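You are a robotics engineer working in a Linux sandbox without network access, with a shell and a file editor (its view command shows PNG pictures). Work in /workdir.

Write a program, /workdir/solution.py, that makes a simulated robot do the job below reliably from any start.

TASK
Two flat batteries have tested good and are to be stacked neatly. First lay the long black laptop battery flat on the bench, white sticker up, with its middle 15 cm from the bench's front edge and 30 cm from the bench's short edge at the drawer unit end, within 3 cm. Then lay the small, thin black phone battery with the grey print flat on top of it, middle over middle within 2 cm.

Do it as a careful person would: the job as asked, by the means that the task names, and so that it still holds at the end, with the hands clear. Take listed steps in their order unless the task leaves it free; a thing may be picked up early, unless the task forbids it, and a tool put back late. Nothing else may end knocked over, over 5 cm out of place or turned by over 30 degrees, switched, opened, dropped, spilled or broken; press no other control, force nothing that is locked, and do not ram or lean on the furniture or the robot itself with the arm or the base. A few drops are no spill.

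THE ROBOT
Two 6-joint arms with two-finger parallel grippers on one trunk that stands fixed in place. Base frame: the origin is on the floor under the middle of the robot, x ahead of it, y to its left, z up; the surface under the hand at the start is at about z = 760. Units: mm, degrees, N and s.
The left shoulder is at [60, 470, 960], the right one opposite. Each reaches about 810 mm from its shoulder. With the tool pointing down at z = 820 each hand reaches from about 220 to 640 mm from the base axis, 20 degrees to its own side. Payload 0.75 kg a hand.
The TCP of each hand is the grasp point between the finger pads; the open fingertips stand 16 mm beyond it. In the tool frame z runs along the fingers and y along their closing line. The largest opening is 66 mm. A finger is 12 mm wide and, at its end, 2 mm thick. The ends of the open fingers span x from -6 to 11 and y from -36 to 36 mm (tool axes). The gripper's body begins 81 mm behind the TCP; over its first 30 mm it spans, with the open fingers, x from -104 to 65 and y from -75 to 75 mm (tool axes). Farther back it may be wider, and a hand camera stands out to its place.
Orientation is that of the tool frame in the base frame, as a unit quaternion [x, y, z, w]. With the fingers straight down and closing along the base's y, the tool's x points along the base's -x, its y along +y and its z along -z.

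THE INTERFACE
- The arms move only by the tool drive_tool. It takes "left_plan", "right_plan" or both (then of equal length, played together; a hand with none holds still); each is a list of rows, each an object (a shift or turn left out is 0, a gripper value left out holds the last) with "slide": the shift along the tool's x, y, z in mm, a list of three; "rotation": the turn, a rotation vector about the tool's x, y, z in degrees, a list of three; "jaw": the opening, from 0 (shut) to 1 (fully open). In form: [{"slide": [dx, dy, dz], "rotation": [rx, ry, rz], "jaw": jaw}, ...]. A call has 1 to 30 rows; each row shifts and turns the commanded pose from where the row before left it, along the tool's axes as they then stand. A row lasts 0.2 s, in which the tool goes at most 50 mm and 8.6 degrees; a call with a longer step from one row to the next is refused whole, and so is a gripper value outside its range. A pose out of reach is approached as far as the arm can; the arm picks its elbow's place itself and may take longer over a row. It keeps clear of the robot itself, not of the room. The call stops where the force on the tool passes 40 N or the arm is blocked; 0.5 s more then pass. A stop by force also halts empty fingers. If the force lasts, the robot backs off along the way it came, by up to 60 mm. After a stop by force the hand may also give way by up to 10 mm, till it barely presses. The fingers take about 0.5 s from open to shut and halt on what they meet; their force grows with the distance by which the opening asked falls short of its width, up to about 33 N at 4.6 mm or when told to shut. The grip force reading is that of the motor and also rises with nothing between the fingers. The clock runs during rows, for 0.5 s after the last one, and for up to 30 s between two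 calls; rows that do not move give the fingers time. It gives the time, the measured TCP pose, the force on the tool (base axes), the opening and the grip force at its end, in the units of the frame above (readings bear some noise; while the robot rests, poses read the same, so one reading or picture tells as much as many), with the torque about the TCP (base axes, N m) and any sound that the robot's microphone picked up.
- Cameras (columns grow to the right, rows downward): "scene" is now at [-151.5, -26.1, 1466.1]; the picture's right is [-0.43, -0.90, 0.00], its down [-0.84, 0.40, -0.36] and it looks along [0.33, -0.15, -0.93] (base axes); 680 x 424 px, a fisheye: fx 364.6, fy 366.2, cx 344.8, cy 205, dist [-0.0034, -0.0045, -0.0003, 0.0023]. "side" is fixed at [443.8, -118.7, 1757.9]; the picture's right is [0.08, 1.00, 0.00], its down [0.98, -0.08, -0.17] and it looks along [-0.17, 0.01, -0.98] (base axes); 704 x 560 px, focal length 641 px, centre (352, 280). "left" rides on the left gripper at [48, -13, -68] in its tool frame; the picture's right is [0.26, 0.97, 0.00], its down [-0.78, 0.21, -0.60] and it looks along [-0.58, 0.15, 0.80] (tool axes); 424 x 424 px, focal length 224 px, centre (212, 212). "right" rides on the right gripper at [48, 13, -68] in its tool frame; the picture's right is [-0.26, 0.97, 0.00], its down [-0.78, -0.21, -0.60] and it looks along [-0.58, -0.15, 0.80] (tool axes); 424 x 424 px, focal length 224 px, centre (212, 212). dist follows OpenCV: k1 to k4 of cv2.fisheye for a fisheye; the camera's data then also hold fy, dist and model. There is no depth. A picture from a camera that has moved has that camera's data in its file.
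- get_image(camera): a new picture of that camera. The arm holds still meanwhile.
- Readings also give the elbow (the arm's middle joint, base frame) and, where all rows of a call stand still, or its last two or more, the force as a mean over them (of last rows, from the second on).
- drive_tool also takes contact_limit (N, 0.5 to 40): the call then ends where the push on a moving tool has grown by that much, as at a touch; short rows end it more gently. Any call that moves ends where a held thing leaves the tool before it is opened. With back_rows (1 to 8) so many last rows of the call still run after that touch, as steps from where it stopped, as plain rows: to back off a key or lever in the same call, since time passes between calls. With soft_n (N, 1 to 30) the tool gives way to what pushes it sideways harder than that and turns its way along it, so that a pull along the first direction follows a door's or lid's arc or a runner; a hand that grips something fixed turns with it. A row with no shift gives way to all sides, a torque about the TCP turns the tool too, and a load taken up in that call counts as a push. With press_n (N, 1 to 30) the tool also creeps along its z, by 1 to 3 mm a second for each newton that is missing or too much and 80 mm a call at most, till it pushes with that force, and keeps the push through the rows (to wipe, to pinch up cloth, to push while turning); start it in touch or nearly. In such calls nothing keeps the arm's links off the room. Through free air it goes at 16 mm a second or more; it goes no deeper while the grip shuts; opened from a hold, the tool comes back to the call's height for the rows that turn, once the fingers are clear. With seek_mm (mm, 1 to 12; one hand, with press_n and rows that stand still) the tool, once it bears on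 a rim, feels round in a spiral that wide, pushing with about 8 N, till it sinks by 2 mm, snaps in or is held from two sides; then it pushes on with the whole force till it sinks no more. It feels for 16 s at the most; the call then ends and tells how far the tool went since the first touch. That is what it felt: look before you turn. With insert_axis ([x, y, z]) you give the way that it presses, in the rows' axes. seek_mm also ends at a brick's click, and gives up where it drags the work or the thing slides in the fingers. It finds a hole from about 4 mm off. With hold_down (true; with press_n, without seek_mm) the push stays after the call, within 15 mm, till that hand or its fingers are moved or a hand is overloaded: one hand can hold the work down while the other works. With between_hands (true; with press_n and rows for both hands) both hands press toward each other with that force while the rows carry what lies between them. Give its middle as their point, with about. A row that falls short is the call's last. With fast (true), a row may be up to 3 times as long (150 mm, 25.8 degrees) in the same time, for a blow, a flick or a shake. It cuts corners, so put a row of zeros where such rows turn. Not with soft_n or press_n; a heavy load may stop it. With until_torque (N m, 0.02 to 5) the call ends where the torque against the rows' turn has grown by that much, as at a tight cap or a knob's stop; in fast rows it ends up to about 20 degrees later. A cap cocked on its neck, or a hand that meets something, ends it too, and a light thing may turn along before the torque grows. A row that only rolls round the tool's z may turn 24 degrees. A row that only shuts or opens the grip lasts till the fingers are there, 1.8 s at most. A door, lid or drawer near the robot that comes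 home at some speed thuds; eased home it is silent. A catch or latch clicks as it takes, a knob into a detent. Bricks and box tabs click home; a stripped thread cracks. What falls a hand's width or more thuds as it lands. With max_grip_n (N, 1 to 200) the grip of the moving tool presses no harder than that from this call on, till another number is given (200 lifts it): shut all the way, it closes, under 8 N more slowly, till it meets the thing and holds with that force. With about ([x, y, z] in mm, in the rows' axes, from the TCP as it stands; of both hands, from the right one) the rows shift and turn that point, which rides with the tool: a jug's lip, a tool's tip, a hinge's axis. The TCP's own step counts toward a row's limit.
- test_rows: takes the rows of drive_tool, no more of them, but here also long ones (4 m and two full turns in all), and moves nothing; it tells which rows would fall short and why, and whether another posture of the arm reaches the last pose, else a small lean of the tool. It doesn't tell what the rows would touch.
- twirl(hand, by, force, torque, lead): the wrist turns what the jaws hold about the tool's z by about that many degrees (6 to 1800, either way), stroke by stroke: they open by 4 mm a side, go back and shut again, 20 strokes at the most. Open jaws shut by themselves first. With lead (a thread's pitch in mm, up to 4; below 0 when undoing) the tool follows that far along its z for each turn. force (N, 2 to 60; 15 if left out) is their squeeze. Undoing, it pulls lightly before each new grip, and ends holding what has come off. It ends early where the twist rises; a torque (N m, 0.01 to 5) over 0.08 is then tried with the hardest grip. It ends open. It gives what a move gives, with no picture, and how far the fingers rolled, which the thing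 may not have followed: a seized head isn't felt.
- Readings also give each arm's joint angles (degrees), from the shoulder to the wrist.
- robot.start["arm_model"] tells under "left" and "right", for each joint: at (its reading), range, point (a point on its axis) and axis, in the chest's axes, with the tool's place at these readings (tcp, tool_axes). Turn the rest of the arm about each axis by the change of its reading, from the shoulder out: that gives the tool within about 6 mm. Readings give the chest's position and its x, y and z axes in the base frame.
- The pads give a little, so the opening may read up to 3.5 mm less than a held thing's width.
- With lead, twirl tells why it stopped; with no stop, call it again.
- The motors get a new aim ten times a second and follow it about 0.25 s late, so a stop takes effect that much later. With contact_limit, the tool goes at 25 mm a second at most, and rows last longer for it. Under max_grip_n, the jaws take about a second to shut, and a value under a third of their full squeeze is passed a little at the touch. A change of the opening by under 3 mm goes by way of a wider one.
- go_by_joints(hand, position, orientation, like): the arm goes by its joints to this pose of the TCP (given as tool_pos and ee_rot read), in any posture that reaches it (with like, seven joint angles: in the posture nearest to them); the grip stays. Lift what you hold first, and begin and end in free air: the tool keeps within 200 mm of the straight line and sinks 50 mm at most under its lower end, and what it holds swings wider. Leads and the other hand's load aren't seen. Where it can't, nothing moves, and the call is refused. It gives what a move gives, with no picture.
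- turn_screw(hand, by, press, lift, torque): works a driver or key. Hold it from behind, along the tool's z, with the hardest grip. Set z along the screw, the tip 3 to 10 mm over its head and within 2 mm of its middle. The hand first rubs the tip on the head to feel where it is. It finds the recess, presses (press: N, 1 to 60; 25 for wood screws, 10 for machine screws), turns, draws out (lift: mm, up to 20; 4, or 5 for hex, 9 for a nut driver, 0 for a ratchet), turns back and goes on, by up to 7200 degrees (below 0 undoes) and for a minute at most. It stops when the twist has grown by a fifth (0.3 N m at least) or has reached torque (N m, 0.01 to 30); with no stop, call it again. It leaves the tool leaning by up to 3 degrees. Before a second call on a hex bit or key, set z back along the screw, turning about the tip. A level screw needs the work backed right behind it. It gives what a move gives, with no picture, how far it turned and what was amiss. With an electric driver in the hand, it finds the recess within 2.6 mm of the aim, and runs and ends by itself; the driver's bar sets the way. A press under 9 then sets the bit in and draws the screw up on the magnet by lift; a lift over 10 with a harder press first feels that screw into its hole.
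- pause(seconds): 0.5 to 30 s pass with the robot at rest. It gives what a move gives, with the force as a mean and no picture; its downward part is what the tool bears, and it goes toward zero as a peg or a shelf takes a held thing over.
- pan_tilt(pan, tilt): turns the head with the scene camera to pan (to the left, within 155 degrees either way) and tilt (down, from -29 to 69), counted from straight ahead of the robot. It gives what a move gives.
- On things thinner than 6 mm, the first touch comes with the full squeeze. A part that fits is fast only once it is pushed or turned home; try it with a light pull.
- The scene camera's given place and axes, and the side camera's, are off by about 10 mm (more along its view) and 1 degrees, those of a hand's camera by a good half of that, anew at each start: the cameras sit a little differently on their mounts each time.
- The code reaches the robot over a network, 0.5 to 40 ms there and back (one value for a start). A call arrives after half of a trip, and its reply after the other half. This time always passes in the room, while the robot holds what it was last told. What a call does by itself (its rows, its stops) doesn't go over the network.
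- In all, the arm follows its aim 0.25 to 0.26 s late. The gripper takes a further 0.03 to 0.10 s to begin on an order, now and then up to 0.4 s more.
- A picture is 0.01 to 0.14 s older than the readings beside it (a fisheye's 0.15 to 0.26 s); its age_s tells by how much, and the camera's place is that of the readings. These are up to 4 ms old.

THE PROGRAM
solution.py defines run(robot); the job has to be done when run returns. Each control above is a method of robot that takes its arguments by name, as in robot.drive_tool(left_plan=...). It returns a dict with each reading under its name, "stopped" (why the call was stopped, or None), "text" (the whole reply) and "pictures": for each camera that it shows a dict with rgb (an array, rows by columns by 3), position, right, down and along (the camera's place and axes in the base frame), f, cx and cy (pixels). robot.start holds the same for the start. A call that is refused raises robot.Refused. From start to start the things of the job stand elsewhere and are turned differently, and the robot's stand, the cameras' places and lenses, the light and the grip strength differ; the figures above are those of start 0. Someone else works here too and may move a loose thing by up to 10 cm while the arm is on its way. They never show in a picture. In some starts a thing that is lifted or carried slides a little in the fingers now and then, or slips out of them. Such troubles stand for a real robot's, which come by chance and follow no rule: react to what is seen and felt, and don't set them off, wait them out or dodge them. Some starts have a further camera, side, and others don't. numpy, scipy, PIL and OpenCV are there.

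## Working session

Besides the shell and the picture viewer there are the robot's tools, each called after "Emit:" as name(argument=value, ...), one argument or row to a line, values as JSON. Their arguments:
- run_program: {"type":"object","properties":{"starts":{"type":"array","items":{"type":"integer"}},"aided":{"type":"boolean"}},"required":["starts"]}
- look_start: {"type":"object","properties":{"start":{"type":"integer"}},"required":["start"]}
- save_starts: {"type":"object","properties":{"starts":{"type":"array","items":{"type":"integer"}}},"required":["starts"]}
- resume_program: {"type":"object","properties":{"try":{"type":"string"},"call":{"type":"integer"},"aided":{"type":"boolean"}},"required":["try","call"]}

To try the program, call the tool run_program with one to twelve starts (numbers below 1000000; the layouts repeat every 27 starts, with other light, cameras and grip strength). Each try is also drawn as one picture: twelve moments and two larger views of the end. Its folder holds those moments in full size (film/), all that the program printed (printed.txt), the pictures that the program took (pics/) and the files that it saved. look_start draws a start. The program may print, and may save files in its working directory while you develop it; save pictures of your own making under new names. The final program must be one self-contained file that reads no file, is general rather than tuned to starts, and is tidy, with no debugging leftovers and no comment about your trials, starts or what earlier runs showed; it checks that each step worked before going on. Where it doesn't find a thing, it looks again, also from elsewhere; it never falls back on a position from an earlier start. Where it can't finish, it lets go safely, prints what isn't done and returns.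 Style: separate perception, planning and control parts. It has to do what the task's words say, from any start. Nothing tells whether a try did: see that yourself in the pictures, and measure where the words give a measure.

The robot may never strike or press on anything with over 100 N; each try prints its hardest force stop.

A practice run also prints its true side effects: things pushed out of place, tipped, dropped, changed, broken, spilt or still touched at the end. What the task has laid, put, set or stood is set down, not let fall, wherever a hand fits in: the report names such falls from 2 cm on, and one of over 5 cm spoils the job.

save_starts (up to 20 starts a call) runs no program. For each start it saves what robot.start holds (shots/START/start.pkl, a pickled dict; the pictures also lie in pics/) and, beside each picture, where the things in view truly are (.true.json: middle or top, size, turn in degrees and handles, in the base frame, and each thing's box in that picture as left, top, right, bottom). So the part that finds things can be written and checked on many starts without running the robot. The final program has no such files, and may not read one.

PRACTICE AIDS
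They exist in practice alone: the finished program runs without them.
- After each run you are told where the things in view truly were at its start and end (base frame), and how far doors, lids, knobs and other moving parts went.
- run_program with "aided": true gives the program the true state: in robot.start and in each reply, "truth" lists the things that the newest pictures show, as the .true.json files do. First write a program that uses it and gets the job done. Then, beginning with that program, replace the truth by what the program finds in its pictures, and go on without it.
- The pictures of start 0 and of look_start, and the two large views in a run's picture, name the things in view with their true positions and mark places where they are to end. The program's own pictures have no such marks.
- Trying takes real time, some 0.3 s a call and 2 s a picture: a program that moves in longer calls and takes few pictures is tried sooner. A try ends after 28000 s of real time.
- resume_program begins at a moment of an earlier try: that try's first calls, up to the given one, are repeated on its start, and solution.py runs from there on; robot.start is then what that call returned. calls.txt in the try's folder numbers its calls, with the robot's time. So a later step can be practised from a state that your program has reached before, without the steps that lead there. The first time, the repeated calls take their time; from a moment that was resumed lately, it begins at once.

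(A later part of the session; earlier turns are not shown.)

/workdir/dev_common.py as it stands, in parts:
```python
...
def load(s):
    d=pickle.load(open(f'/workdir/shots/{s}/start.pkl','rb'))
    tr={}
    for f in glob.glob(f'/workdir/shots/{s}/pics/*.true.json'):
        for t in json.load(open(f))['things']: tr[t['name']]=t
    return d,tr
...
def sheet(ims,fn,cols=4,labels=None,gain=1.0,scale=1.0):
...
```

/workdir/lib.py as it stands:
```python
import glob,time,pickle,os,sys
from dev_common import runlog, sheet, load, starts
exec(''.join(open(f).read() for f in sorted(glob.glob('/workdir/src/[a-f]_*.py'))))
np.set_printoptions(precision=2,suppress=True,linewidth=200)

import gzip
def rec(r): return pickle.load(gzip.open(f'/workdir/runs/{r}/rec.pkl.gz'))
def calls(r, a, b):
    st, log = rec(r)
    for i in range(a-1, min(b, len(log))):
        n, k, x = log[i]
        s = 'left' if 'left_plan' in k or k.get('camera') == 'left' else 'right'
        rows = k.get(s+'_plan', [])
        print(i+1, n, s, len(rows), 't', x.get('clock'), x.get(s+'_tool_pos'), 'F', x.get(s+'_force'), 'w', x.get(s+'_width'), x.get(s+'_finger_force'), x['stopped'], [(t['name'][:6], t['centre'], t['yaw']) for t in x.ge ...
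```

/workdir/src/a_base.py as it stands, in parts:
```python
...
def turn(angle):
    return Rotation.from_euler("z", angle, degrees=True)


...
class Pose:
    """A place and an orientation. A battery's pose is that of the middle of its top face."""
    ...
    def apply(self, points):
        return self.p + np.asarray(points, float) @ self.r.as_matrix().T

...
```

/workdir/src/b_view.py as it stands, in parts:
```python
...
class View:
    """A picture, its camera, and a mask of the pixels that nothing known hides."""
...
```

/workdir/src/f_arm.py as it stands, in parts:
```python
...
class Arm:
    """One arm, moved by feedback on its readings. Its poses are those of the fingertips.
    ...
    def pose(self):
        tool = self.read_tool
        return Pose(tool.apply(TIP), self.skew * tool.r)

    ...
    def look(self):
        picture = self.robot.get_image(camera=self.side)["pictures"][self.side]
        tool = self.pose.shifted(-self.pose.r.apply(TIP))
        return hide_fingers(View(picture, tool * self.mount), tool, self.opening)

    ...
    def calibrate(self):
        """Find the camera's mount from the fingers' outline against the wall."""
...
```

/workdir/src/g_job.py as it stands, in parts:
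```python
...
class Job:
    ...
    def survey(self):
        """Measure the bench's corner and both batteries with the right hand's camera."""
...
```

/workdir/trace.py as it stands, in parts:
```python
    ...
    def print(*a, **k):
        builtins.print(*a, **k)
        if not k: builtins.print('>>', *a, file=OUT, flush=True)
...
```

```bash
cd /workdir && cat runs/010_start13/out.txt | cut -c1-230 | head -120
```

```text
#5 calibrate_mount [ 43.3  -8.8 -59.6] 0.95 
#10 calibrate_mount [ 51.8   7.8 -69.8] 1.00 
#21 measure_scene [([ 200.7 -152.8  760. ] y-45.5 t0.0), {laptop: ([ 559.2 -185.9  772. ] y-135.1 t0.0), phone : ([615.5 137.1 766.1] y-111.3 t0.0)}] uv [275.  232.5  12. ] T[561.0, -188.0, 768.0] y-135 t0 T[618.0, 139.0, 762.0] y
#21 choose_grip Grip(side='right', heading=180, lean=18, twist=180) spare 92 46 place ([519.8 -49.5 776. ] y44.5 t0.0) 
#24 move    r at [ 558.8 -186.9  848.6] err [-0.4 -1.  -8.9] F [4.6, 1.6, 5.6] w 59.0 
#25 observe laptop ([ 558.5 -188.4  773.7] y-134.4 t0.0) s0.97 tip-top [ 1.3  0.8 74.9] hand [179.5  14.9   1.4] skew [-0.9  2.5  0. ] T[561.0, -188.0, 768.0] y-135 t0 
#26 move    r at [ 557.8 -189.9  823.2] err [-0.7 -1.5 -6. ] F [18.0, 9.3, -2.5] w 59.0 
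#27 observe laptop ([ 559.6 -187.5  774.7] y-134.4 t0.0) s0.95 tip-top [-2.9 -0.4 48.5] hand [179.5  17.5  -0.8] skew [-1.2  1.7  0. ] T[561.0, -188.0, 768.0] y-135 t0 
#28 move    r at [ 559.9 -185.3  802. ] err [0.4 2.2 3.8] F [-0.5, 0.9, 5.9] w 59.0 
#29 observe laptop ([ 559.1 -186.   774.2] y-134.2 t0.0) s0.91 tip-top [ 1.1 -0.1 27.8] hand [179.9  19.1   2. ] skew [0.6 2.8 0. ] T[561.0, -188.0, 768.0] y-135 t0 
#30 move    r at [ 559.2 -185.2  786.5] err [0.1 0.8 0.8] F [1.1, -0.6, 5.5] w 59.0 
#31 observe laptop ([ 559.6 -185.2  774.5] y-134.1 t0.0) s0.91 tip-top [-0.3  0.3 12. ] hand [180.3  18.5   0.7] skew [1.3 2.9 0.1] T[561.0, -188.0, 768.0] y-135 t0 
#32 move    r at [ 559.6 -185.5  763. ] err [-0.  -0.4  0. ] F [1.7, -0.9, 6.7] w 59.0 
#33 observe laptop ([ 559.7 -185.5  775.1] y-134.1 t0.0) s0.93 tip-top [ -0.2   0.1 -12.1] hand [179.8  18.3  -1.1] skew [0.5 2.  0. ] T[561.0, -188.0, 768.0] y-135 t0 
#34 set_jaws r 0 -> 36.8 at [ 558.6 -184.2  762.9] 
#35 move    r at [ 552.2 -187.6  764.1] err [ -6.5  -3.4 -17.8] F [10.8, 6.2, -12.1] w 36.8 
#36 move    r at [ 558.3 -184.7  780.5] err [-0.3 -0.6 -1.4] F [-0.8, 0.1, -13.2] w 36.8 
#37 look_at_load load [ -3.5  -0.  -11.6] [179.8  16.8   0.3] s0.94 at ([ 558.  -184.7  792.6] y-133.8 t1.8) T[560.0, -187.0, 785.0] y-135 t1 
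#38 move    r at [ 556.2 -157.1  795.2] err [ 5.5  0.5 13.3] F [-19.4, -12.2, -0.3] w 36.8 
#39 move    r at [ 550.9 -157.   782.3] err [0.2 0.6 0.4] F [-2.3, -2.2, 0.2] w 36.5 
#40 move    r at [ 543.2 -131.2  781.3] err [ 0.2 -0.8 -0.6] F [-19.9, -13.9, 0.9] w 36.5 
#41 move    r at [ 535.1 -103.2  782.2] err [-0.4  0.1  0.3] F [-19.2, -16.2, -0.1] w 36.5 
#42 move    r at [528.6 -76.4 781.7] err [ 0.7 -0.3 -0.2] F [-19.1, -17.0, 1.1] w 36.5 
#43 move    r at [520.8 -48.1 782.1] err [0.5 0.9 0.2] F [-21.0, -21.2, 0.5] w 36.5 
#44 look_at_load load [-2.7  0.2 -9.5] [180.   16.8   1.2] s0.93 at ([520.6 -48.1 792. ] y-135.9 t0.8) T[523.0, -51.0, 785.0] y-136 t1 
#45 move    r at [520.5 -49.4 782.2] err [ 0.1 -0.6 -2. ] F [14.2, 14.2, -5.6] w 36.5 
#46 move    r at [520.1 -47.9 777.8] err [-0.3  0.9  2.1] F [3.5, 3.9, 2.4] w 36.5 
#47 move    r at [520.3 -48.7 773.8] err [-0.1  0.1  0.3] F [-14.3, -13.2, 1.6] w 36.5 
#48 move    r at [521.4 -48.7 771.6] err [1.1 0.2 0.8] F [-9.0, -9.0, 2.1] w 36.5 
#49 move    r at [521.3 -49.8 767.7] err [ 0.9 -0.9 -0.9] F [3.1, 4.1, 1.1] w 36.5 
#50 move    r at [521.7 -49.1 766.5] err [ 1.4 -0.3  1.8] F [-16.8, -16.8, 2.4] w 36.5 
#51 move    r at [522.7 -48.4 765.4] err [2.3 0.5 1.9] F [11.3, 9.1, 6.6] w 36.5 
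#52 move    r at [522.7 -48.2 765.4] err [2.3 0.6 3. ] F [5.8, 3.9, 6.6] w 36.5 
#53 move    r at [522.5 -48.4 765.5] err [2.1 0.5 3.1] F [-1.1, -1.3, 5.7] w 36.5 
#53 lower_until_touch err [ 2.1  0.5 -3.7] [15s]
#54 set_jaws r 59.0 -> 58.5 at [522.2 -48.  765.4] 
#55 move    r at [515.6 -49.8 792.9] err [ -6.5  -1.7 -17.5] F [-0.2, 0.2, -9.4] w 58.5 
#56 move    r at [521.5 -45.7 811.5] err [-0.7  2.3  1.1] F [4.6, 4.0, -7.1] w 58.5 
#57 set_jaws r 66.0 -> 65.5 at [521.4 -45.4 812.2] 
#66 measure_scene [([ 199.7 -155.1  760. ] y-45.0 t0.0), {laptop: ([523.2 -50.8 772.6] y-136.5 t0.0), phone : ([616.8 137.9 762.7] y-111.1 t0.0)}] uv [155.  302.5  12.6] T[525.0, -52.0, 768.0] y-136 t0 T[618.0, 139.0, 762.0] y-111
#66 choose_grip Grip(side='left', heading=90, lean=34, twist=0) spare 73 27 place ([523.2 -50.8 777.6] y-136.5 t0.0) 
#69 move    l at [521.4 -49.  847.6] err [-1.9  1.8 -7.7] F [19.9, -22.7, -0.4] w 66.0 
#70 observe laptop ([520.2 -63.3 778.8] y-133.9 t0.0) s0.98 tip-top [-9.6 10.7 68.8] hand [87.3 32.  -2. ] skew [-0.7  2.5  0. ] T[525.0, -52.0, 768.0] y-136 t0 
#71 move    l at [519.2 -62.6 819.4] err [-1.   0.8  2.9] F [-17.9, 23.1, 2.9] w 66.0 
!! stopped in row 3 (left hand): the force on the tool passed its limit at 40 N (the readings are from after the stop); the commanded pose is now the measured one | 
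>> Setback: the laptop battery was not where it had been seen.
#85 measure_scene [([ 204.9 -154.4  760. ] y-45.5 t0.0), {laptop: ([437.8  -9.7 776.7] y-137.2 t0.0), phone : ([623.3 134.3 770.5] y-111.6 t0.0)}] uv [ 60.  267.5  16.7] T[434.0, -10.0, 768.0] y-137 t0 T[618.0, 139.0, 762.0] y-111
#85 choose_grip Grip(side='right', heading=180, lean=20, twist=180) spare 80 51 place ([524.  -51.1 776. ] y44.5 t0.0) 
#89 observe laptop ([428.3  -8.1 774.7] y-136.2 t0.0) s0.97 tip-top [ 6.3 -7.7 88.1] hand [178.9  16.9   0.9] skew [-1.3  3.3  0. ] T[434.0, -10.0, 768.0] y-137 t0 
#90 move    r at [427.4  -8.4 824.8] err [-0.9 -0.3 -5.5] F [13.0, 14.9, -3.2] w 58.5 
#91 observe laptop ([429.9  -6.2 775. ] y-135.8 t0.0) s0.97 tip-top [-3.4  0.1 49.8] hand [179.8  20.2  -0.4] skew [-1.2  2.5  0. ] T[434.0, -10.0, 768.0] y-137 t0 
#92 move    r at [429.1  -8.  799.1] err [-0.7 -1.9  0.4] F [-10.3, -11.8, 3.8] w 58.5 
#93 observe laptop ([430.4  -5.4 774.9] y-135.6 t0.0) s0.95 tip-top [-2.7 -1.  24.2] hand [179.7  20.1  -0.1] skew [-0.9  2.3  0. ] T[434.0, -10.0, 768.0] y-137 t0 
#94 move    r at [432.7  -3.  789.5] err [2.3 2.4 3. ] F [-13.8, -16.8, 3.4] w 58.5 
#95 move    r at [430.9  -4.6 786.8] err [0.6 0.8 0.3] F [2.5, 4.4, 4.6] w 58.5 
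#96 observe laptop ([430.6  -5.3 775.2] y-135.6 t0.0) s0.94 tip-top [ 0.7  0.3 11.6] hand [180.2  20.2  -0.1] skew [-0.9  2.2  0. ] T[434.0, -10.0, 768.0] y-137 t0 
#97 move    r at [429.2  -6.5 763.2] err [-1.4 -1.2 -0.7] F [-8.3, -10.4, 5.0] w 58.5 
#98 move    r at [431.2  -5.3 764.1] err [ 0.6 -0.   0.3] F [-11.4, -15.2, 4.8] w 58.5 
#99 observe laptop ([430.2  -4.9 776.1] y-135.5 t0.0) s0.89 tip-top [  0.4  -1.  -12.1] hand [179.6  20.2  -0.3] skew [-1.1  2.   0. ] T[434.0, -10.0, 768.0] y-137 t0 
#100 set_jaws r 0 -> 36.5 at [431.9  -4.4 764.1] 
#101 move    r at [429.8  -8.8 764.6] err [ -2.   -4.4 -14.5] F [3.9, 4.6, -12.4] w 36.5 
#102 move    r at [430.3  -6.5 774. ] err [-1.6 -2.1 -5. ] F [2.5, 3.1, -12.0] w 36.5 
#103 move    r at [432.2  -1.6 780.6] err [0.3 2.8 1.5] F [9.1, 12.6, -11.0] w 36.5 
#104 move    r at [432.3  -2.6 781.7] err [0.4 1.7 2.6] F [14.8, 19.4, -11.2] w 36.5 
#105 look_at_load load [-1.7  0.2 -7.6] [179.8  19.4   0.2] s0.92 at ([431.4  -3.3 789.4] y-135.7 t1.1) T[435.0, -8.0, 782.0] y-137 t1 
#106 move    r at [454.8 -12.  791.6] err [1.3 1.4 8.2] F [-11.8, -13.1, -3.2] w 36.5 
#107 move    r at [455.5 -11.8 791.9] err [2.  1.7 8.5] F [-13.0, -15.6, 0.4] w 36.5 
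#108 move    r at [453.8 -13.7 782.8] err [ 0.3 -0.3 -0.7] F [-11.6, -12.9, 1.2] w 36.5 
#109 move    r at [475.  -24.5 782.9] err [ 0.2 -0.3 -0.5] F [-17.9, -18.6, 1.4] w 36.5 
#110 move    r at [496.9 -35.5 784.5] err [ 0.9 -0.6  1.1] F [-11.0, -10.5, 1.7] w 36.5 
#111 move    r at [516.1 -45.5 782.2] err [-1.1  0.2 -1.2] F [-20.8, -17.4, 0.9] w 36.5 
#112 look_at_load load [-1.5  0.2 -7.7] [-180.    20.     2.4] s0.92 at ([515.2 -46.2 789.9] y-135.7 t2.2) T[518.0, -50.0, 783.0] y-136 t1 
#113 move    r at [517.6 -44.  783.1] err [ 0.3  1.4 -0.4] F [14.4, 14.6, -4.4] w 36.5 
#114 move    r at [518.  -45.5 777.5] err [ 0.7 -0.2  2.1] F [3.3, 2.9, 3.4] w 36.5 
#115 move    r at [518.1 -45.3 771.9] err [ 0.8  0.  -0.7] F [2.2, 3.0, 2.4] w 36.5 
#116 move    r at [517.8 -45.9 769.8] err [ 0.5 -0.6  0.9] F [6.1, 4.1, 3.1] w 36.5 
#117 move    r at [517.5 -45.4 768.1] err [ 0.2 -0.   1.3] F [1.7, 1.0, 5.9] w 36.5 
#118 move    r at [518.4 -45.1 768.3] err [1.1 0.2 3.2] F [5.0, 3.3, 7.7] w 36.5 
#119 move    r at [518.4 -45.  768.3] err [1.1 0.3 3. ] F [-2.5, -2.1, 8.6] w 36.5 
#119 lower_until_touch err [1.1 0.3 0.6] [11s]
#120 set_jaws r 59.0 -> 58.5 at [518.7 -45.  768.6] 
#121 move    r at [514.9 -47.  794.8] err [ -3.8  -2.  -18.8] F [-0.3, -1.0, -9.2] w 58.5 
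#122 move    r at [517.7 -44.8 812.8] err [-1.1  0.2 -0.8] F [11.3, 11.1, -7.7] w 58.5 
#123 set_jaws r 66.0 -> 65.5 at [518.1 -44.7 813.2] 
#132 measure_scene [([ 199.5 -156.4  760. ] y-45.0 t0.0), {laptop: ([519.4 -48.6 772.4] y-136.1 t0.0), phone : ([616.  135.8 764.8] y-111.2 t0.0)}] uv [150.  302.5  12.4] T[520.0, -49.0, 768.0] y-136 t0 T[618.0, 139.0, 762.0] y-11
#132 choose_grip Grip(side='left', heading=90, lean=34, twist=0) spare 73 31 place ([519.4 -48.6 777.4] y-136.1 t0.0) 
#136 observe laptop ([515.7 -61.7 778.9] y-133.6 t0.0) s0.97 tip-top [-6.7  9.7 75.1] hand [87.5 32.9 -2.2] skew [-0.7  2.5  0. ] T[520.0, -49.0, 768.0] y-136 t0 
#137 move    l at [514.6 -60.3 814.5] err [-1.1  1.4 -2.1] F [-4.4, 6.4, 4.1] w 66.0 
#138 observe laptop ([513.9 -61.5 779.1] y-133.9 t0.0) s0.98 tip-top [-0.4  1.4 35.4] hand [90.3 32.9  0.3] skew [0.2 2.8 0. ] T[520.0, -49.0, 768.0] y-136 t0 
#139 set_jaws l 66.0 -> 66.0 at [514.5 -60.3 814.2] 
#143 observe phone  ([615.9 129.9 768.3] y-110.5 t0.0) s0.99 tip-top [  0.1   4.9 106.5] hand [89.4 32.1 -0.4] skew [0.9 2.8 0. ] T[618.0, 139.0, 762.0] y-111 t0 
#144 move    l at [615.9 129.7 834.6] err [-0.1 -0.2 -1.4] F [0.5, 0.9, 6.1] w 66.0 
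#145 observe phone  ([614.4 127.4 768.8] y-110.7 t0.0) s0.99 tip-top [ 0.6  2.6 65.8] hand [90.2 33.8  0.4] skew [0.9 2.8 0. ] T[618.0, 139.0, 762.0] y-111 t0 
#146 move    l at [614.9 127.  806.3] err [ 0.5 -0.3  1.8] F [4.1, -0.9, 5.8] w 66.0 
#147 observe phone  ([614.  126.9 768.8] y-110.8 t0.0) s0.99 tip-top [ 0.8  0.4 37.5] hand [90.1 33.8  0.2] skew [1.1 2.9 0. ] T[618.0, 139.0, 762.0] y-111 t0 
#148 move    l at [614.4 126.4 780.6] err [ 0.4 -0.5 -0.9] F [3.4, -2.0, 6.6] w 66.0 
#149 observe phone  ([613.6 126.1 768.7] y-110.9 t0.0) s0.98 tip-top [ 0.7  0.6 11.8] hand [90.4 34.3 -0.2] skew [1.1 2.8 0. ] T[618.0, 139.0, 762.0] y-111 t0 
#150 move    l at [611.6 126.3 771.1] err [-1.9  0.1 -2.4] F [-5.9, 4.5, 5.5] w 66.0 
#151 move    l at [614.4 125.5 769.6] err [ 0.8 -0.6  1.5] F [-14.8, 11.1, 5.4] w 66.0 
#152 move    l at [614.6 125.5 767.9] err [ 1.  -0.6  1.2] F [2.8, -2.0, 7.2] w 66.0 
#153 move    l at [614.5 125.4 767.6] err [ 1.  -0.7  2.7] F [0.1, -0.3, 9.3] w 66.0 
#154 move    l at [614.4 125.1 767.7] err [ 0.8 -1.1  3.1] F [1.4, -1.1, 10.8] w 66.0 
#154 lower_until_touch err [ 0.8 -1.1  1.3] [8s]
#155 observe phone  ([613.6 125.9 768.6] y-111.0 t0.0) s0.96 tip-top [ 1.  -0.5 -0.9] hand [90.2 34.3 -0.1] skew [1.2 2.9 0. ] T[618.0, 139.0, 762.0] y-111 t0 
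#156 set_jaws l 0 -> 59.8 at [614.2 124.6 767.9] 
#157 move    l at [609.5 127.3 777.1] err [ -4.7   2.7 -21.3] F [15.2, -10.9, -11.3] w 59.8 
#158 move    l at [612.6 124.9 796.9] err [-1.6  0.3 -1.5] F [14.3, -10.3, -9.9] w 59.8 
#159 look_at_load load [ 0.6  0.1 -1.8] [90.4 34.7  0.1] s0.93 at ([611.2 125.5 798.1] y-111.5 t0.8) T[616.0, 137.0, 791.0] y-111 t1 
#160 move    l at [602.  102.4 802. ] err [1.6 0.9 4.1] F [-11.5, 10.5, -1.4] w 59.8 
#161 move    l at [590.   77.6 807.2] err [ 1.8 -0.5  9.3] F [-16.3, 14.4, 3.0] w 59.8 
#162 move    l at [588.5  78.6 799.1] err [0.3 0.6 1.2] F [-8.3, 8.4, 4.9] w 59.8 
#163 move    l at [574.9  53.  796.6] err [-1.1 -1.6 -1.3] F [-17.5, 15.3, 2.6] w 59.8 
#164 move    l at [563.3  30.6 797.6] err [-0.5 -0.5 -0.4] F [-14.8, 16.5, 3.8] w 59.8 
#165 move    l at [552.5   8.  798.3] err [1.  0.3 0.4] F [-8.1, 7.5, 4.3] w 59.8 
#166 move    l at [539.5 -15.3 798.3] err [0.2 0.4 0.4] F [-14.3, 16.0, 3.3] w 59.8 
#167 move    l at [526.7 -39.5 797.1] err [-0.4 -0.3 -0.8] F [-18.2, 21.1, 2.9] w 59.8 
#168 move    l at [515.6 -62.1 798.5] err [0.7 0.5 0.6] F [-17.8, 24.2, 2.8] w 59.8 
#169 look_at_load load [ 0.6  0.1 -1.8] [90.4 34.7  0.1] s0.00 at ([514.5 -61.  799.7] y-133.6 t0.4) T[520.0, -50.0, 794.0] y-134 t2 
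#170 move    l at [514.8 -63.6 797.1] err [-0.2 -0.9 -0.8] F [3.0, -4.1, 4.7] w 59.8 
#171 move    l at [513.2 -62.8 787.2] err [-1.7 -0.1 -2.8] F [-1.7, 0.4, 4.8] w 59.8 
```

```bash
cd /workdir && tail -n +120 runs/010_start13/out.txt | cut -c1-230 | head -40; grep -v " move " runs/010_start0/out.txt | cut -c1-230 | head -40
```

```text
#171 move    l at [513.2 -62.8 787.2] err [-1.7 -0.1 -2.8] F [-1.7, 0.4, 4.8] w 59.8 
#172 move    l at [515.1 -63.8 784.9] err [ 0.2 -1.2  0.7] F [-15.2, 17.7, 4.6] w 59.8 
#173 move    l at [516.2 -64.9 783.6] err [ 1.2 -2.3  1.7] F [14.4, -18.1, 7.3] w 59.8 
#174 move    l at [515.8 -64.6 783.6] err [ 0.9 -2.   3. ] F [15.9, -20.6, 3.1] w 59.8 
#175 move    l at [514.5 -61.1 784.1] err [-0.4  1.5  3.5] F [1.7, -5.7, 7.2] w 59.8 
#175 lower_until_touch err [-0.4  1.5  1.2] [10s]
#176 set_jaws l 66.0 -> 66.0 at [515.4 -60.7 784.1] 
#177 move    l at [511.5 -55.7 806.8] err [ -3.9   4.9 -22.3] F [2.9, -5.0, -9.0] w 66.0 
#178 move    l at [514.7 -61.4 829.8] err [-0.7 -0.7  0.7] F [-1.2, 1.1, -9.4] w 66.0 
#179 set_jaws l 66.0 -> 66.0 at [515.1 -61.6 830.8] 
#189 measure_scene [([ 201.5 -152.8  760. ] y-45.0 t0.0), {laptop: ([ 443.6 -119.3  789.1] y47.4 t0.0)}] uv [147.5 195.   29.1] T[520.0, -49.0, 768.0] y-136 t0 T[519.0, -49.0, 778.0] y-135 t0 [14s]
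>> Setback: the phone battery could not be found.
>> Setback: the phone battery could not be found.
>> Setback: the phone battery could not be found.
>> Setback: the phone battery could not be found.
>> Setback: the phone battery could not be found.
>> Setback: the phone battery could not be found.
>> Setback: the phone battery could not be found.
>> Setback: the phone battery could not be found.
>> Setback: the phone battery could not be found.
>> Setback: the phone battery could not be found.
>> Not done.
#5 calibrate_mount [ 48.6 -14.3 -69.6] 1.00 
#10 calibrate_mount [ 53.8  13.1 -59.4] 1.00 
#21 measure_scene [([ 202.5 -433.7  760. ] y-0.5 t0.0), {laptop: ([ 472.1 -196.1  775.4] y-90.9 t0.0), phone : ([292.6  91.8 766.8] y121.1 t0.0)}] uv [267.5 240.   15.4] T[469.0, -196.0, 768.0] y-90 t0 T[284.0, 92.0, 762.0] y122 t
#21 choose_grip Grip(side='right', heading=180, lean=12, twist=180) spare 133 190 place ([ 355.2 -135.1  776. ] y89.5 t0.0) 
#25 observe laptop ([ 470.1 -197.5  771.1] y-91.1 t0.0) s0.97 tip-top [ 1.3 -3.1 87.9] hand [180.2  12.9   0.8] skew [ 0.8  0.8 -0. ] T[469.0, -196.0, 768.0] y-90 t0 
#27 observe laptop ([ 467.9 -195.3  771. ] y-90.7 t0.0) s0.96 tip-top [-2.4 -1.1 57.3] hand [179.5  12.5   1.6] skew [ 1.   2.2 -0. ] T[469.0, -196.0, 768.0] y-90 t0 
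#29 observe laptop ([ 467.3 -193.3  771.7] y-90.5 t0.0) s0.93 tip-top [-1.5 -0.7 22.1] hand [179.7  12.2   1.6] skew [ 1.3  3.5 -0. ] T[469.0, -196.0, 768.0] y-90 t0 
#31 observe laptop ([ 467.2 -192.6  772. ] y-90.4 t0.0) s0.94 tip-top [-0.5 -0.5 12.2] hand [180.   11.8   0.5] skew [ 1.2  4.3 -0. ] T[469.0, -196.0, 768.0] y-90 t0 
#33 observe laptop ([ 467.7 -192.2  772.8] y-90.3 t0.0) s0.94 tip-top [ -0.2  -0.5 -12.6] hand [179.7  12.1  -2.4] skew [ 1.3  1.9 -0. ] T[469.0, -196.0, 768.0] y-90 t0 
#34 set_jaws r 0 -> 36.6 at [ 466.4 -191.5  759.8] 
#37 look_at_load load [ -2.4  -0.2 -12.7] [179.7  12.   -1.5] s0.94 at ([ 466.  -193.1  788.5] y-90.3 t0.8) T[467.0, -197.0, 783.0] y-90 t0 
#43 look_at_load load [ -2.4  -0.2 -12.7] [179.7  12.1  -2.5] s0.93 at ([ 352.6 -131.1  788.9] y-90.4 t1.0) T[355.0, -137.0, 783.0] y-91 t1 
#50 lower_until_touch err [1.7 0.6 0.3] [11s]
#51 set_jaws r 59.0 -> 58.2 at [ 357.8 -130.   761.6] 
#54 set_jaws r 66.0 -> 65.6 at [ 357.7 -129.5  807.3] 
#63 measure_scene [([ 174.5 -415.2  760. ] y-0.5 t0.0), {laptop: ([ 359.5 -136.8  774.9] y-91.6 t0.0), phone : ([292.2  91.  764.4] y121.5 t0.0)}] uv [182.5 280.   14.9] T[355.0, -137.0, 768.0] y-91 t0 T[284.0, 92.0, 762.0] y122 t
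#63 choose_grip Grip(side='right', heading=180, lean=12, twist=180) spare 188 195 place ([ 327.2 -116.5  776. ] y89.5 t0.0) 
#67 observe laptop ([ 355.  -136.5  771.7] y-91.5 t0.0) s0.97 tip-top [ 1.1 -2.3 86.9] hand [180.1  11.9   2.1] skew [-0.2  1.8  0. ] T[355.0, -137.0, 768.0] y-91 t0 
#69 observe laptop ([ 352.7 -133.8  771.1] y-91.1 t0.0) s0.97 tip-top [-2.7 -3.2 56.8] hand [179.7  11.7   1.4] skew [-0.6  3.4  0. ] T[355.0, -137.0, 768.0] y-91 t0 
#71 observe laptop ([ 352.9 -131.6  772.7] y-90.8 t0.0) s0.95 tip-top [-2.1  0.1 21.4] hand [179.5  12.5  -1.6] skew [-0.1  1.8  0. ] T[355.0, -137.0, 768.0] y-91 t0 
#73 observe laptop ([ 352.1 -131.2  771.6] y-90.7 t0.0) s0.94 tip-top [ 0.2 -1.2 12.5] hand [180.1  12.5   3. ] skew [0.1 4.9 0. ] T[355.0, -137.0, 768.0] y-91 t0 
#75 observe laptop ([ 351.9 -130.4  773.8] y-90.6 t0.0) s0.94 tip-top [ -0.7  -1.  -12.4] hand [179.9  12.2  -3.9] skew [0.2 0.9 0. ] T[355.0, -137.0, 768.0] y-91 t0 
#76 set_jaws r 0 -> 36.8 at [ 350.2 -130.2  761. ] 
#79 look_at_load load [ -2.8  -0.3 -12.4] [179.8  11.5  -3.4] s0.94 at ([ 349.2 -131.8  788.9] y-90.6 t0.5) T[352.0, -138.0, 783.0] y-91 t1 
#82 look_at_load load [ -2.8  -0.2 -12.5] [179.8  11.5  -3.5] s0.93 at ([ 318.9 -111.4  790. ] y-90.6 t0.2) T[322.0, -119.0, 784.0] y-91 t0 
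#91 lower_until_touch err [ 1.6  2.3 -0.9] [15s]
#92 set_jaws r 59.0 -> 58.6 at [ 322.8 -108.5  761.6] 
#94 set_jaws r 66.0 -> 65.6 at [ 319.9 -110.6  797.3] 
#103 measure_scene [([ 202.4 -415.2  760. ] y-1.0 t0.0), {laptop: ([ 330.1 -114.9  775.3] y-91.7 t0.0), phone : ([293.4  91.6 764.3] y121.3 t0.0)}] uv [122.5 302.5  15.3] T[325.0, -116.0, 768.0] y-91 t0 T[284.0, 92.0, 762.0] y122 
#103 choose_grip Grip(side='right', heading=180, lean=12, twist=180) spare 192 176 place ([ 357.6 -117.8  776. ] y89.0 t0.0) 
#107 observe laptop ([ 324.8 -113.9  771.7] y-91.4 t0.0) s0.98 tip-top [-0.  -5.  89.2] hand [179.5  11.3   1.9] skew [-0.6  1.8  0. ] T[325.0, -116.0, 768.0] y-91 t0 
#109 observe laptop ([ 322.3 -111.   771.8] y-91.0 t0.0) s0.96 tip-top [-2.  -2.1 54.1] hand [179.6  12.    1.4] skew [-0.7  3.   0. ] T[325.0, -116.0, 768.0] y-91 t0 
#111 observe laptop ([ 321.8 -109.   772.5] y-90.7 t0.0) s0.96 tip-top [-1.7 -0.5 23.2] hand [179.9  12.4  -0.3] skew [-0.5  3.   0. ] T[325.0, -116.0, 768.0] y-91 t0 
#113 observe laptop ([ 322.  -108.7  772.7] y-90.7 t0.0) s0.96 tip-top [-0.9 -0.3 11.1] hand [179.8  12.2  -1. ] skew [-0.2  1.9  0. ] T[325.0, -116.0, 768.0] y-91 t0 
#116 observe laptop ([ 321.7 -109.1  773.2] y-90.6 t0.0) s0.94 tip-top [  0.8  -1.1 -13.4] hand [179.9  12.5  -0.3] skew [0.3 1.5 0. ] T[325.0, -116.0, 768.0] y-91 t0 
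#117 set_jaws r 0 -> 36.6 at [ 323.1 -108.8  759.8] 
#121 look_at_load load [ -2.5   0.1 -13.2] [180.   11.7   0.1] s0.92 at ([ 322.8 -109.4  790.5] y-91.0 t1.2) T[326.0, -116.0, 785.0] y-91 t1 
#124 look_at_load load [ -2.5   0.1 -13.2] [180.   11.7   0.5] s0.92 at ([ 350.4 -110.4  790.7] y-91.0 t0.7) T[353.0, -116.0, 786.0] y-91 t1 
#131 lower_until_touch err [ 0.4  1.7 -1. ] [11s]
#132 set_jaws r 59.0 -> 57.8 at [ 346.8 -109.8  759.9] 
```

```bash
cd /workdir && python -c "
from lib import *
ims=[];lab=[]
for r,idx in (('010_start13',None),('010_start0',None)):
    st,log=rec(r)
    g=[i for i,(n,k,x) in enumerate(log) if n=='get_image']
    print(r,[(i+1,log[i][1]['camera']) for i in g][:70])
"; grep -v " move " runs/010_start0/out.txt | cut -c1-230 | tail -n +41 | head -20
```

```text
010_start13 [(3, 'left'), (5, 'left'), (8, 'right'), (10, 'right'), (13, 'scene'), (15, 'right'), (17, 'right'), (19, 'right'), (21, 'right'), (25, 'right'), (27, 'right'), (29, 'right'), (31, 'right'), (33, 'right'), (37, 'right'), (44, 'right'), (60, 'right'), (62, 'right'), (64, 'right'), (66, 'right'), (70, 'left'), (72, 'left'), (74, 'left'), (79, 'right'), (81, 'right'), (83, 'right'), (85, 'right'), (89, 'right'), (91, 'right'), (93, 'right'), (96, 'right'), (99, 'right'), (105, 'right'), (112, 'right'), (126, 'right'), (128, 'right'), (130, 'right'), (132, 'right'), (136, 'left'), (138, 'left'), (143, 'left'), (145, 'left'), (147, 'left'), (149, 'left'), (155, 'left'), (159, 'left'), (169, 'left'), (183, 'right'), (185, 'right'), (187, 'right'), (189, 'right'), (193, 'scene'), (196, 'scene'), (199, 'scene'), (201, 'left'), (203, 'left'), (205, 'left'), (208, 'right'), (210, 'right'), (212, 'right'), (216, 'scene'), (219, 'scene'), (222, 'scene'), (224, 'left'), (226, 'left'),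 (228, 'left'), (231, 'right'), (233, 'right'), (235, 'right'), (239, 'scene')]
010_start0 [(3, 'left'), (5, 'left'), (8, 'right'), (10, 'right'), (13, 'scene'), (15, 'right'), (17, 'right'), (19, 'right'), (21, 'right'), (25, 'right'), (27, 'right'), (29, 'right'), (31, 'right'), (33, 'right'), (37, 'right'), (43, 'right'), (57, 'right'), (59, 'right'), (61, 'right'), (63, 'right'), (67, 'right'), (69, 'right'), (71, 'right'), (73, 'right'), (75, 'right'), (79, 'right'), (82, 'right'), (97, 'right'), (99, 'right'), (101, 'right'), (103, 'right'), (107, 'right'), (109, 'right'), (111, 'right'), (113, 'right'), (116, 'right'), (121, 'right'), (124, 'right'), (137, 'right'), (139, 'right'), (141, 'right'), (143, 'right'), (146, 'right'), (148, 'right'), (153, 'right'), (155, 'right'), (157, 'right'), (159, 'right'), (166, 'right'), (170, 'right'), (179, 'right'), (191, 'right'), (193, 'right'), (195, 'right'), (197, 'right'), (201, 'scene'), (204, 'scene'), (207, 'scene'), (209, 'left'), (211, 'left'), (213, 'left'), (216, 'right'), (218, 'right'), (220, 'right'), (224, 'scene'), (227, 'scene'), (230, 'scene'), (232, 'left'), (234, 'left'), (236, 'left')]
#134 set_jaws r 66.0 -> 65.6 at [ 346.5 -111.5  797.1] 
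#143 measure_scene [([ 201.1 -416.8  760. ] y-0.5 t0.0), {laptop: ([ 356.3 -115.7  775.2] y-91.6 t0.0), phone : ([291.3  91.7 764.9] y121.4 t0.0)}] uv [152.5 302.5  15.2] T[352.0, -116.0, 768.0] y-91 t0 T[284.0, 92.0, 762.0] y122 
#143 choose_grip Grip(side='right', heading=0, lean=24, twist=180) spare 44 206 place ([ 356.3 -115.7  780.2] y-91.6 t0.0) 
#146 observe laptop ([ 348.8 -115.   770. ] y-91.3 t0.0) s0.97 tip-top [ 0.1 -6.7 82.5] hand [180.3  23.7   2.1] skew [-0.   1.5  0. ] T[352.0, -116.0, 768.0] y-91 t0 
#148 observe laptop ([ 347.3 -111.6  770.5] y-90.8 t0.0) s0.95 tip-top [-3.1 -1.1 37.3] hand [179.2  24.4   0.2] skew [0.1 1.9 0. ] T[352.0, -116.0, 768.0] y-91 t0 
#149 set_jaws r 65.0 -> 65.6 at [ 348.1 -115.   807.1] 
#153 observe phone  ([280.3  98.6 758.4] y120.2 t0.0) s0.98 tip-top [-12.9  -5.1 102.5] hand [ 1.1 26.5  1.4] skew [ 1.8  2.8 -0. ] T[284.0, 92.0, 762.0] y122 t0 
#155 observe phone  ([280.   98.8 759. ] y120.6 t0.0) s0.95 tip-top [ 2.7  1.8 62.9] hand [-0.2 24.2  0.3] skew [ 1.7  2.7 -0. ] T[284.0, 92.0, 762.0] y122 t0 
#157 observe phone  ([279.4  98.4 758.9] y120.5 t0.0) s0.97 tip-top [ 1.1  1.3 37.6] hand [ 0.  23.6  0.6] skew [ 1.1  3.  -0.1] T[284.0, 92.0, 762.0] y122 t0 
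#159 observe phone  ([279.2  98.5 758.8] y120.7 t0.0) s0.98 tip-top [-0.7 -1.1 12. ] hand [-0.1 23.9 -0.3] skew [ 1.2  2.6 -0.1] T[284.0, 92.0, 762.0] y122 t0 
#165 lower_until_touch err [0.3 2.2 1.9] [8s]
#166 observe phone  ([278.7  98.5 758.9] y120.9 t0.0) s0.97 tip-top [ 1.5 -1.8 -1.2] hand [-0.6 24.2 -0.3] skew [ 1.1  2.6 -0.1] T[284.0, 92.0, 762.0] y122 t0 
#167 set_jaws r 0 -> 41.8 at [277.   98.4 757.3] 
#170 look_at_load load [ 0.6 -0.2 -2. ] [-0.  23.  -0.2] s0.93 at ([277.   97.5 789.8] y121.8 t0.6) T[282.0, 91.0, 793.0] y123 t1 
#179 look_at_load load [ 0.8 -0.1 -2.3] [-0.  23.2 -0.3] s0.90 at ([ 346.7 -111.1  791.6] y89.4 t0.4) T[351.0, -117.0, 793.0] y89 t1 
#185 lower_until_touch err [1.4 2.2 1.8] [9s]
#186 set_jaws r 65.0 -> 64.8 at [ 348.7 -107.8  775.7] 
#188 set_jaws r 66.0 -> 64.8 at [ 347.8 -107.6  813.3] 
#197 measure_scene [([ 202.9 -414.8  760. ] y-0.5 t0.0), {laptop: ([ 355.5 -116.1  773.4] y-91.7 t0.0)}] uv [150.  300.   13.4] T[352.0, -116.0, 768.0] y-91 t0 T[354.0, -115.0, 778.0] y89 t0 [14s]
>> Setback: the phone battery could not be found.
```

```bash
cd /workdir && python -c "
from lib import *
ims=[];lab=[]
for r,idx in (('010_start13',(169,183,185,189)),('010_start0',(179,191,193,197))):
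    st,log=rec(r)
    for i in idx:
        n,k,x=log[i-1]; ims.append(x['pictures'][k['camera']]['rgb']); lab.append(f'{r} {i}')
sheet(ims,'viz/a.png',4,lab,gain=1.4)
ims=[];lab=[]
st,log=rec('010_start0')
for i in (15,17,19,21,57,59,61,63):
    n,k,x=log[i-1]; ims.append(x['pictures'][k['camera']]['rgb']); lab.append(f'{i}')
sheet(ims,'viz/b.png',4,lab,gain=1.4)
"
```

```text
(no output)
```

View /workdir/viz/a.png

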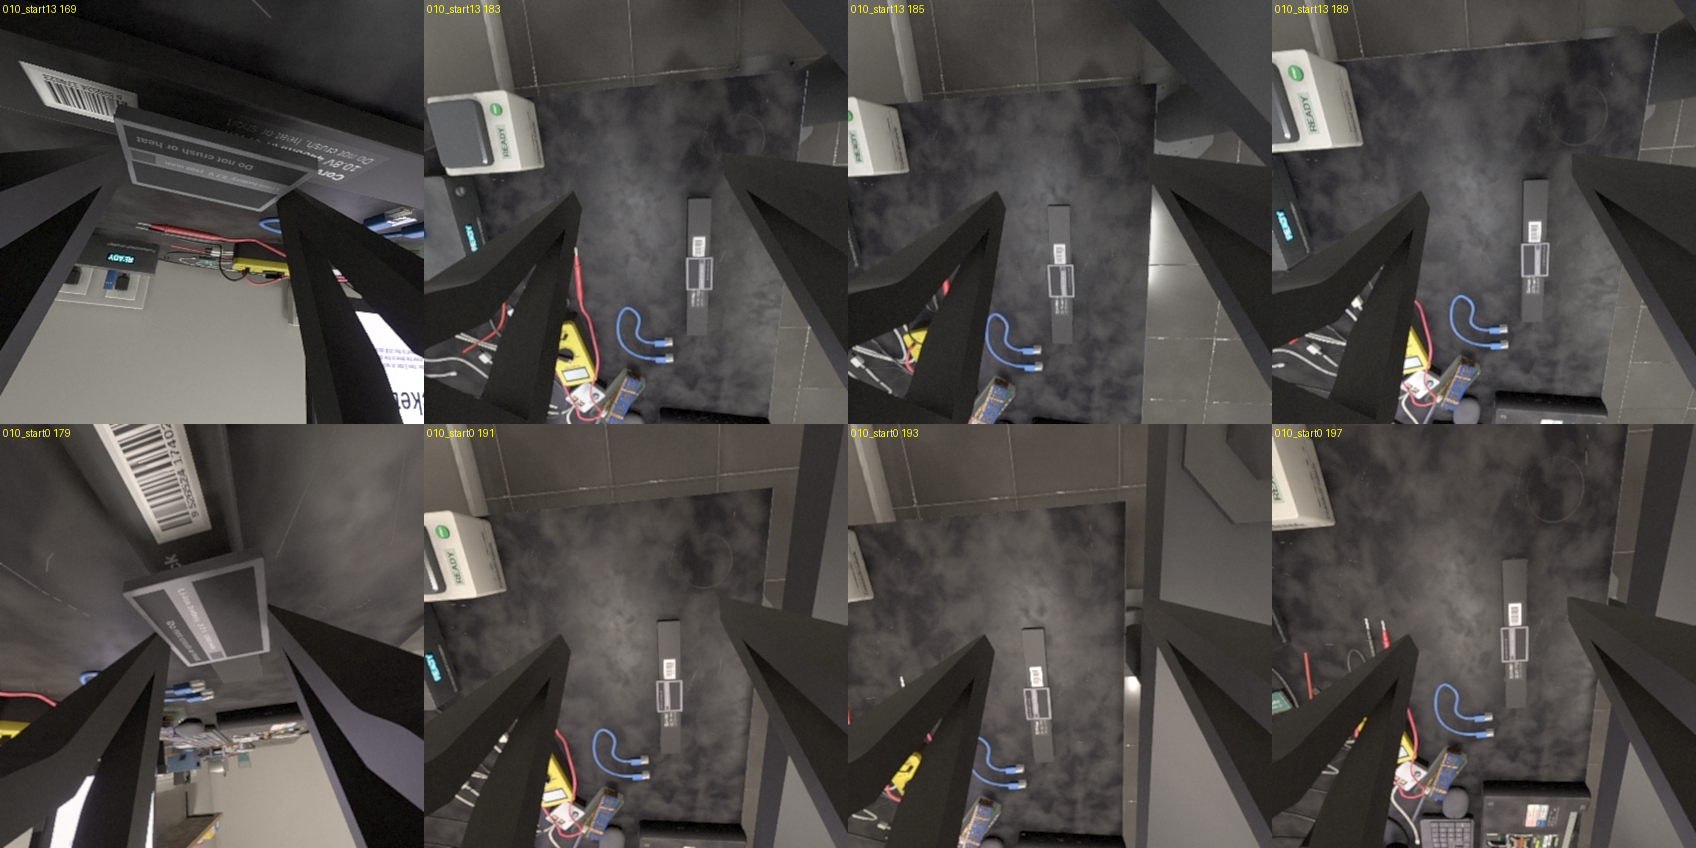

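View /workdir/viz/b.png

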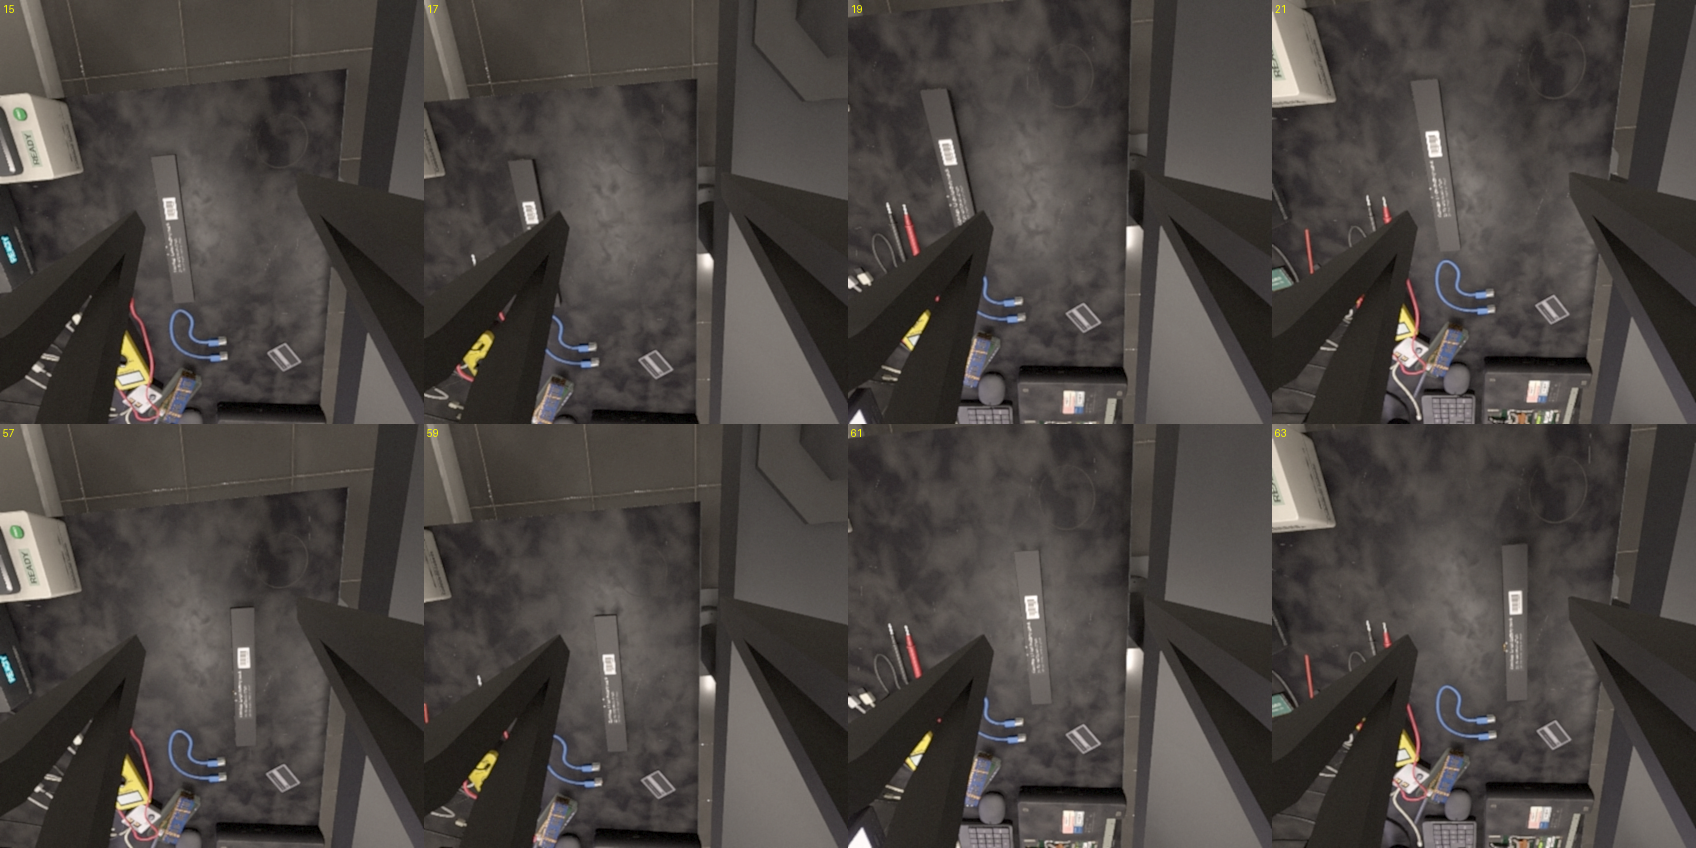

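```bash
cd /workdir && cat t10.py | head -60; ls runs | head -80
```

```text
from lib import *
def undump(d):
    v=View.__new__(View); v.__dict__.update(d); v.pose=Pose(d['pose'][0],Rotation.from_quat(d['pose'][1])); v.rgb=v.rgb.astype(np.float32); return v
ims=[];AL={}
for f in sorted(glob.glob('runs/008*/survey.pkl')):
    d=pickle.load(open(f,'rb')); V=[undump(v) for v in d['views']]; T=d['truth']; tips=[t[0] for t in d['tips']]
    B=Pose(np.array(T['laptop battery']['centre'])+[0,0,8],turn(T['laptop battery']['yaw']))
    yaw=T['bench end']['yaw']+90; C=Pose(np.array(T['bench end']['top'])+turn(yaw).apply([-200,-280,0]),turn(yaw))
    t=time.time(); S=[track_print(v,LAPTOP,B,70) for v in V]; t1=time.time()
    rulers={i:V[i].project(s.pose.apply([[-80,0,0],[80,0,0]])) for i,s in enumerate(S) if s}
    mid=np.r_[np.mean(tips,0)[:2],760]
    A=align_views(V,tips,rulers,mid); t2=time.time()
    print(f,[s and round(s.score,2) for s in S],A is not None)
    if A is None: continue
    S=[track_print(v,LAPTOP,B,50) for v in A]; b=np.mean([s.pose.p for s in S if s],0); t3=time.time()
    c,sc=find_corner(A,np.r_[b[:2],760]); t4=time.time(); AL[f]=(d,[(v.pose.p,v.pose.r.as_quat()) for v in A],b)
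    print('  bat',b-B.p,'corner',c.p-C.p,c.yaw-C.yaw,'score',sc,'uv err',c.inv().apply(b)-C.inv().apply(B.p),'goal err',c.apply([150,300,0])-C.apply([150,300,0]),np.diff([t,t1,t2,t3,t4]))
    pts=c.apply(grid(np.array([150,220,0]),400,2.))
    w=[v.shows(pts)[...,None] for v in A]; im=sum(sample(v.rgb,v.project(pts))*k for v,k in zip(A,w))/(sum(w)+1e-6)
    im=im.astype(np.uint8).copy(); cv2.drawMarker(im,(125,90),(255,0,0),0,14); ims.append(im)
sheet(ims,'viz/a.png',3,gain=1.5,scale=1.5); pickle.dump(AL,open('al.pkl','wb'))
003_start4
004_start4
005_start0
005_start7
006_start1
006_start16
006_start29
006_start3
006_start9
007_start1
007_start11
007_start2
007_start4
008_start0
008_start13
008_start15
008_start2
008_start3
008_start7
009_start7
010_start0
010_start13
010_start7
```

```bash
cd /workdir && cat >> lib.py <<'EOF'

class Fake:
    def __init__(s, st, log): s.start = st; s.log = log; s.i = 0
    def __getattr__(s, n):
        def f(**k):
            m, _, x = s.log[s.i]; assert m == n, (m, n, s.i); s.i += 1; return x
        return f
def truths(x):
    return {t['name']: t for t in x.get('truth', [])}
def tpose(t, b):
    return Pose(np.array(t['centre'], float) + [0, 0, b.size[2] / 2], turn(t['yaw']))
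def true_corner(T):
    yaw = T['bench end']['yaw'] + 90
    return Pose(np.array(T['bench end']['top']) + turn(yaw).apply([-200, -280, 0]), turn(yaw))
EOF
cat > mksurv.py <<'EOF'
# rebuild the surveys of old-format runs into data/surv_*.pkl
from lib import *
import re
os.makedirs('data',exist_ok=True)
for r in sys.argv[1:]:
    st,log=rec(r); fk=Fake(st,log); arms={s:Arm(fk,s) for s in ('left','right')}
    for a in arms.values(): a.calibrate()
    arm=arms['right']; T={}
    for n,k,x in [(0,0,st)]+log: 
        if 'bench end' in truths(x): T['bench end']=truths(x)['bench end']
    for m in re.findall(r'#(\d+) measure_scene',open(f'runs/{r}/out.txt').read()):
        e=int(m); idx=[i for i in range(e) if log[i][0]=='get_image'][-4:]
        V=[];tips=[]
        for i in idx:
            arm.reading=log[i-1][2]; arm.skew=Rotation.identity(); fk.i=i; V.append(arm.look()); tips.append(arm.pose.p); T.update(truths(log[i][2]))
        pickle.dump(dict(views=[dict(rgb=v.rgb.astype(np.uint8),free=v.free,p=v.pose.p,q=v.pose.r.as_quat(),focal=v.focal,centre=v.centre) for v in V],tips=tips,truth=dict(T)),open(f'data/surv_{r}_{e:03d}.pkl','wb'))
        print(r,e)
EOF
cat >> lib.py <<'EOF'
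def load_survey(f):
    d = pickle.load(open(f, 'rb')); V = []
    for x in d['views']:
        v = View(dict(rgb=x['rgb'], f=1, cx=0, cy=0), Pose(x['p'], Rotation.from_quat(x['q']))); v.focal = x['focal']; v.centre = x['centre']; v.free = x['free']; V.append(v)
    return V, d['tips'], d['truth']
EOF
python mksurv.py 010_start0 010_start7 010_start13
python - <<'EOF'
from lib import *
for f in sorted(glob.glob('runs/008*/survey.pkl')):
    d=pickle.load(open(f,'rb'))
    pickle.dump(dict(views=[dict(rgb=v['rgb'].astype(np.uint8),free=v['free'],p=v['pose'][0],q=v['pose'][1],focal=v['focal'],centre=v['centre']) for v in d['views']],tips=[t[0] for t in d['tips']],truth=d['truth']),open(f'data/surv_{f.split("/")[1]}_000.pkl','wb'))
    print(len(d['views']))
EOF
ls data
```

```text
010_start0 21
010_start0 63
010_start0 103
010_start0 143
010_start0 197
010_start7 21
010_start7 63
010_start7 107
010_start7 154
010_start13 21
010_start13 66
010_start13 85
010_start13 132
010_start13 189
4
4
4
4
4
4
surv_008_start0_000.pkl
surv_008_start13_000.pkl
surv_008_start15_000.pkl
surv_008_start2_000.pkl
surv_008_start3_000.pkl
surv_008_start7_000.pkl
surv_010_start0_021.pkl
surv_010_start0_063.pkl
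surv_010_start0_103.pkl
surv_010_start0_143.pkl
surv_010_start0_197.pkl
surv_010_start13_021.pkl
surv_010_start13_066.pkl
surv_010_start13_085.pkl
surv_010_start13_132.pkl
surv_010_start13_189.pkl
surv_010_start7_021.pkl
surv_010_start7_063.pkl
surv_010_start7_107.pkl
surv_010_start7_154.pkl
```

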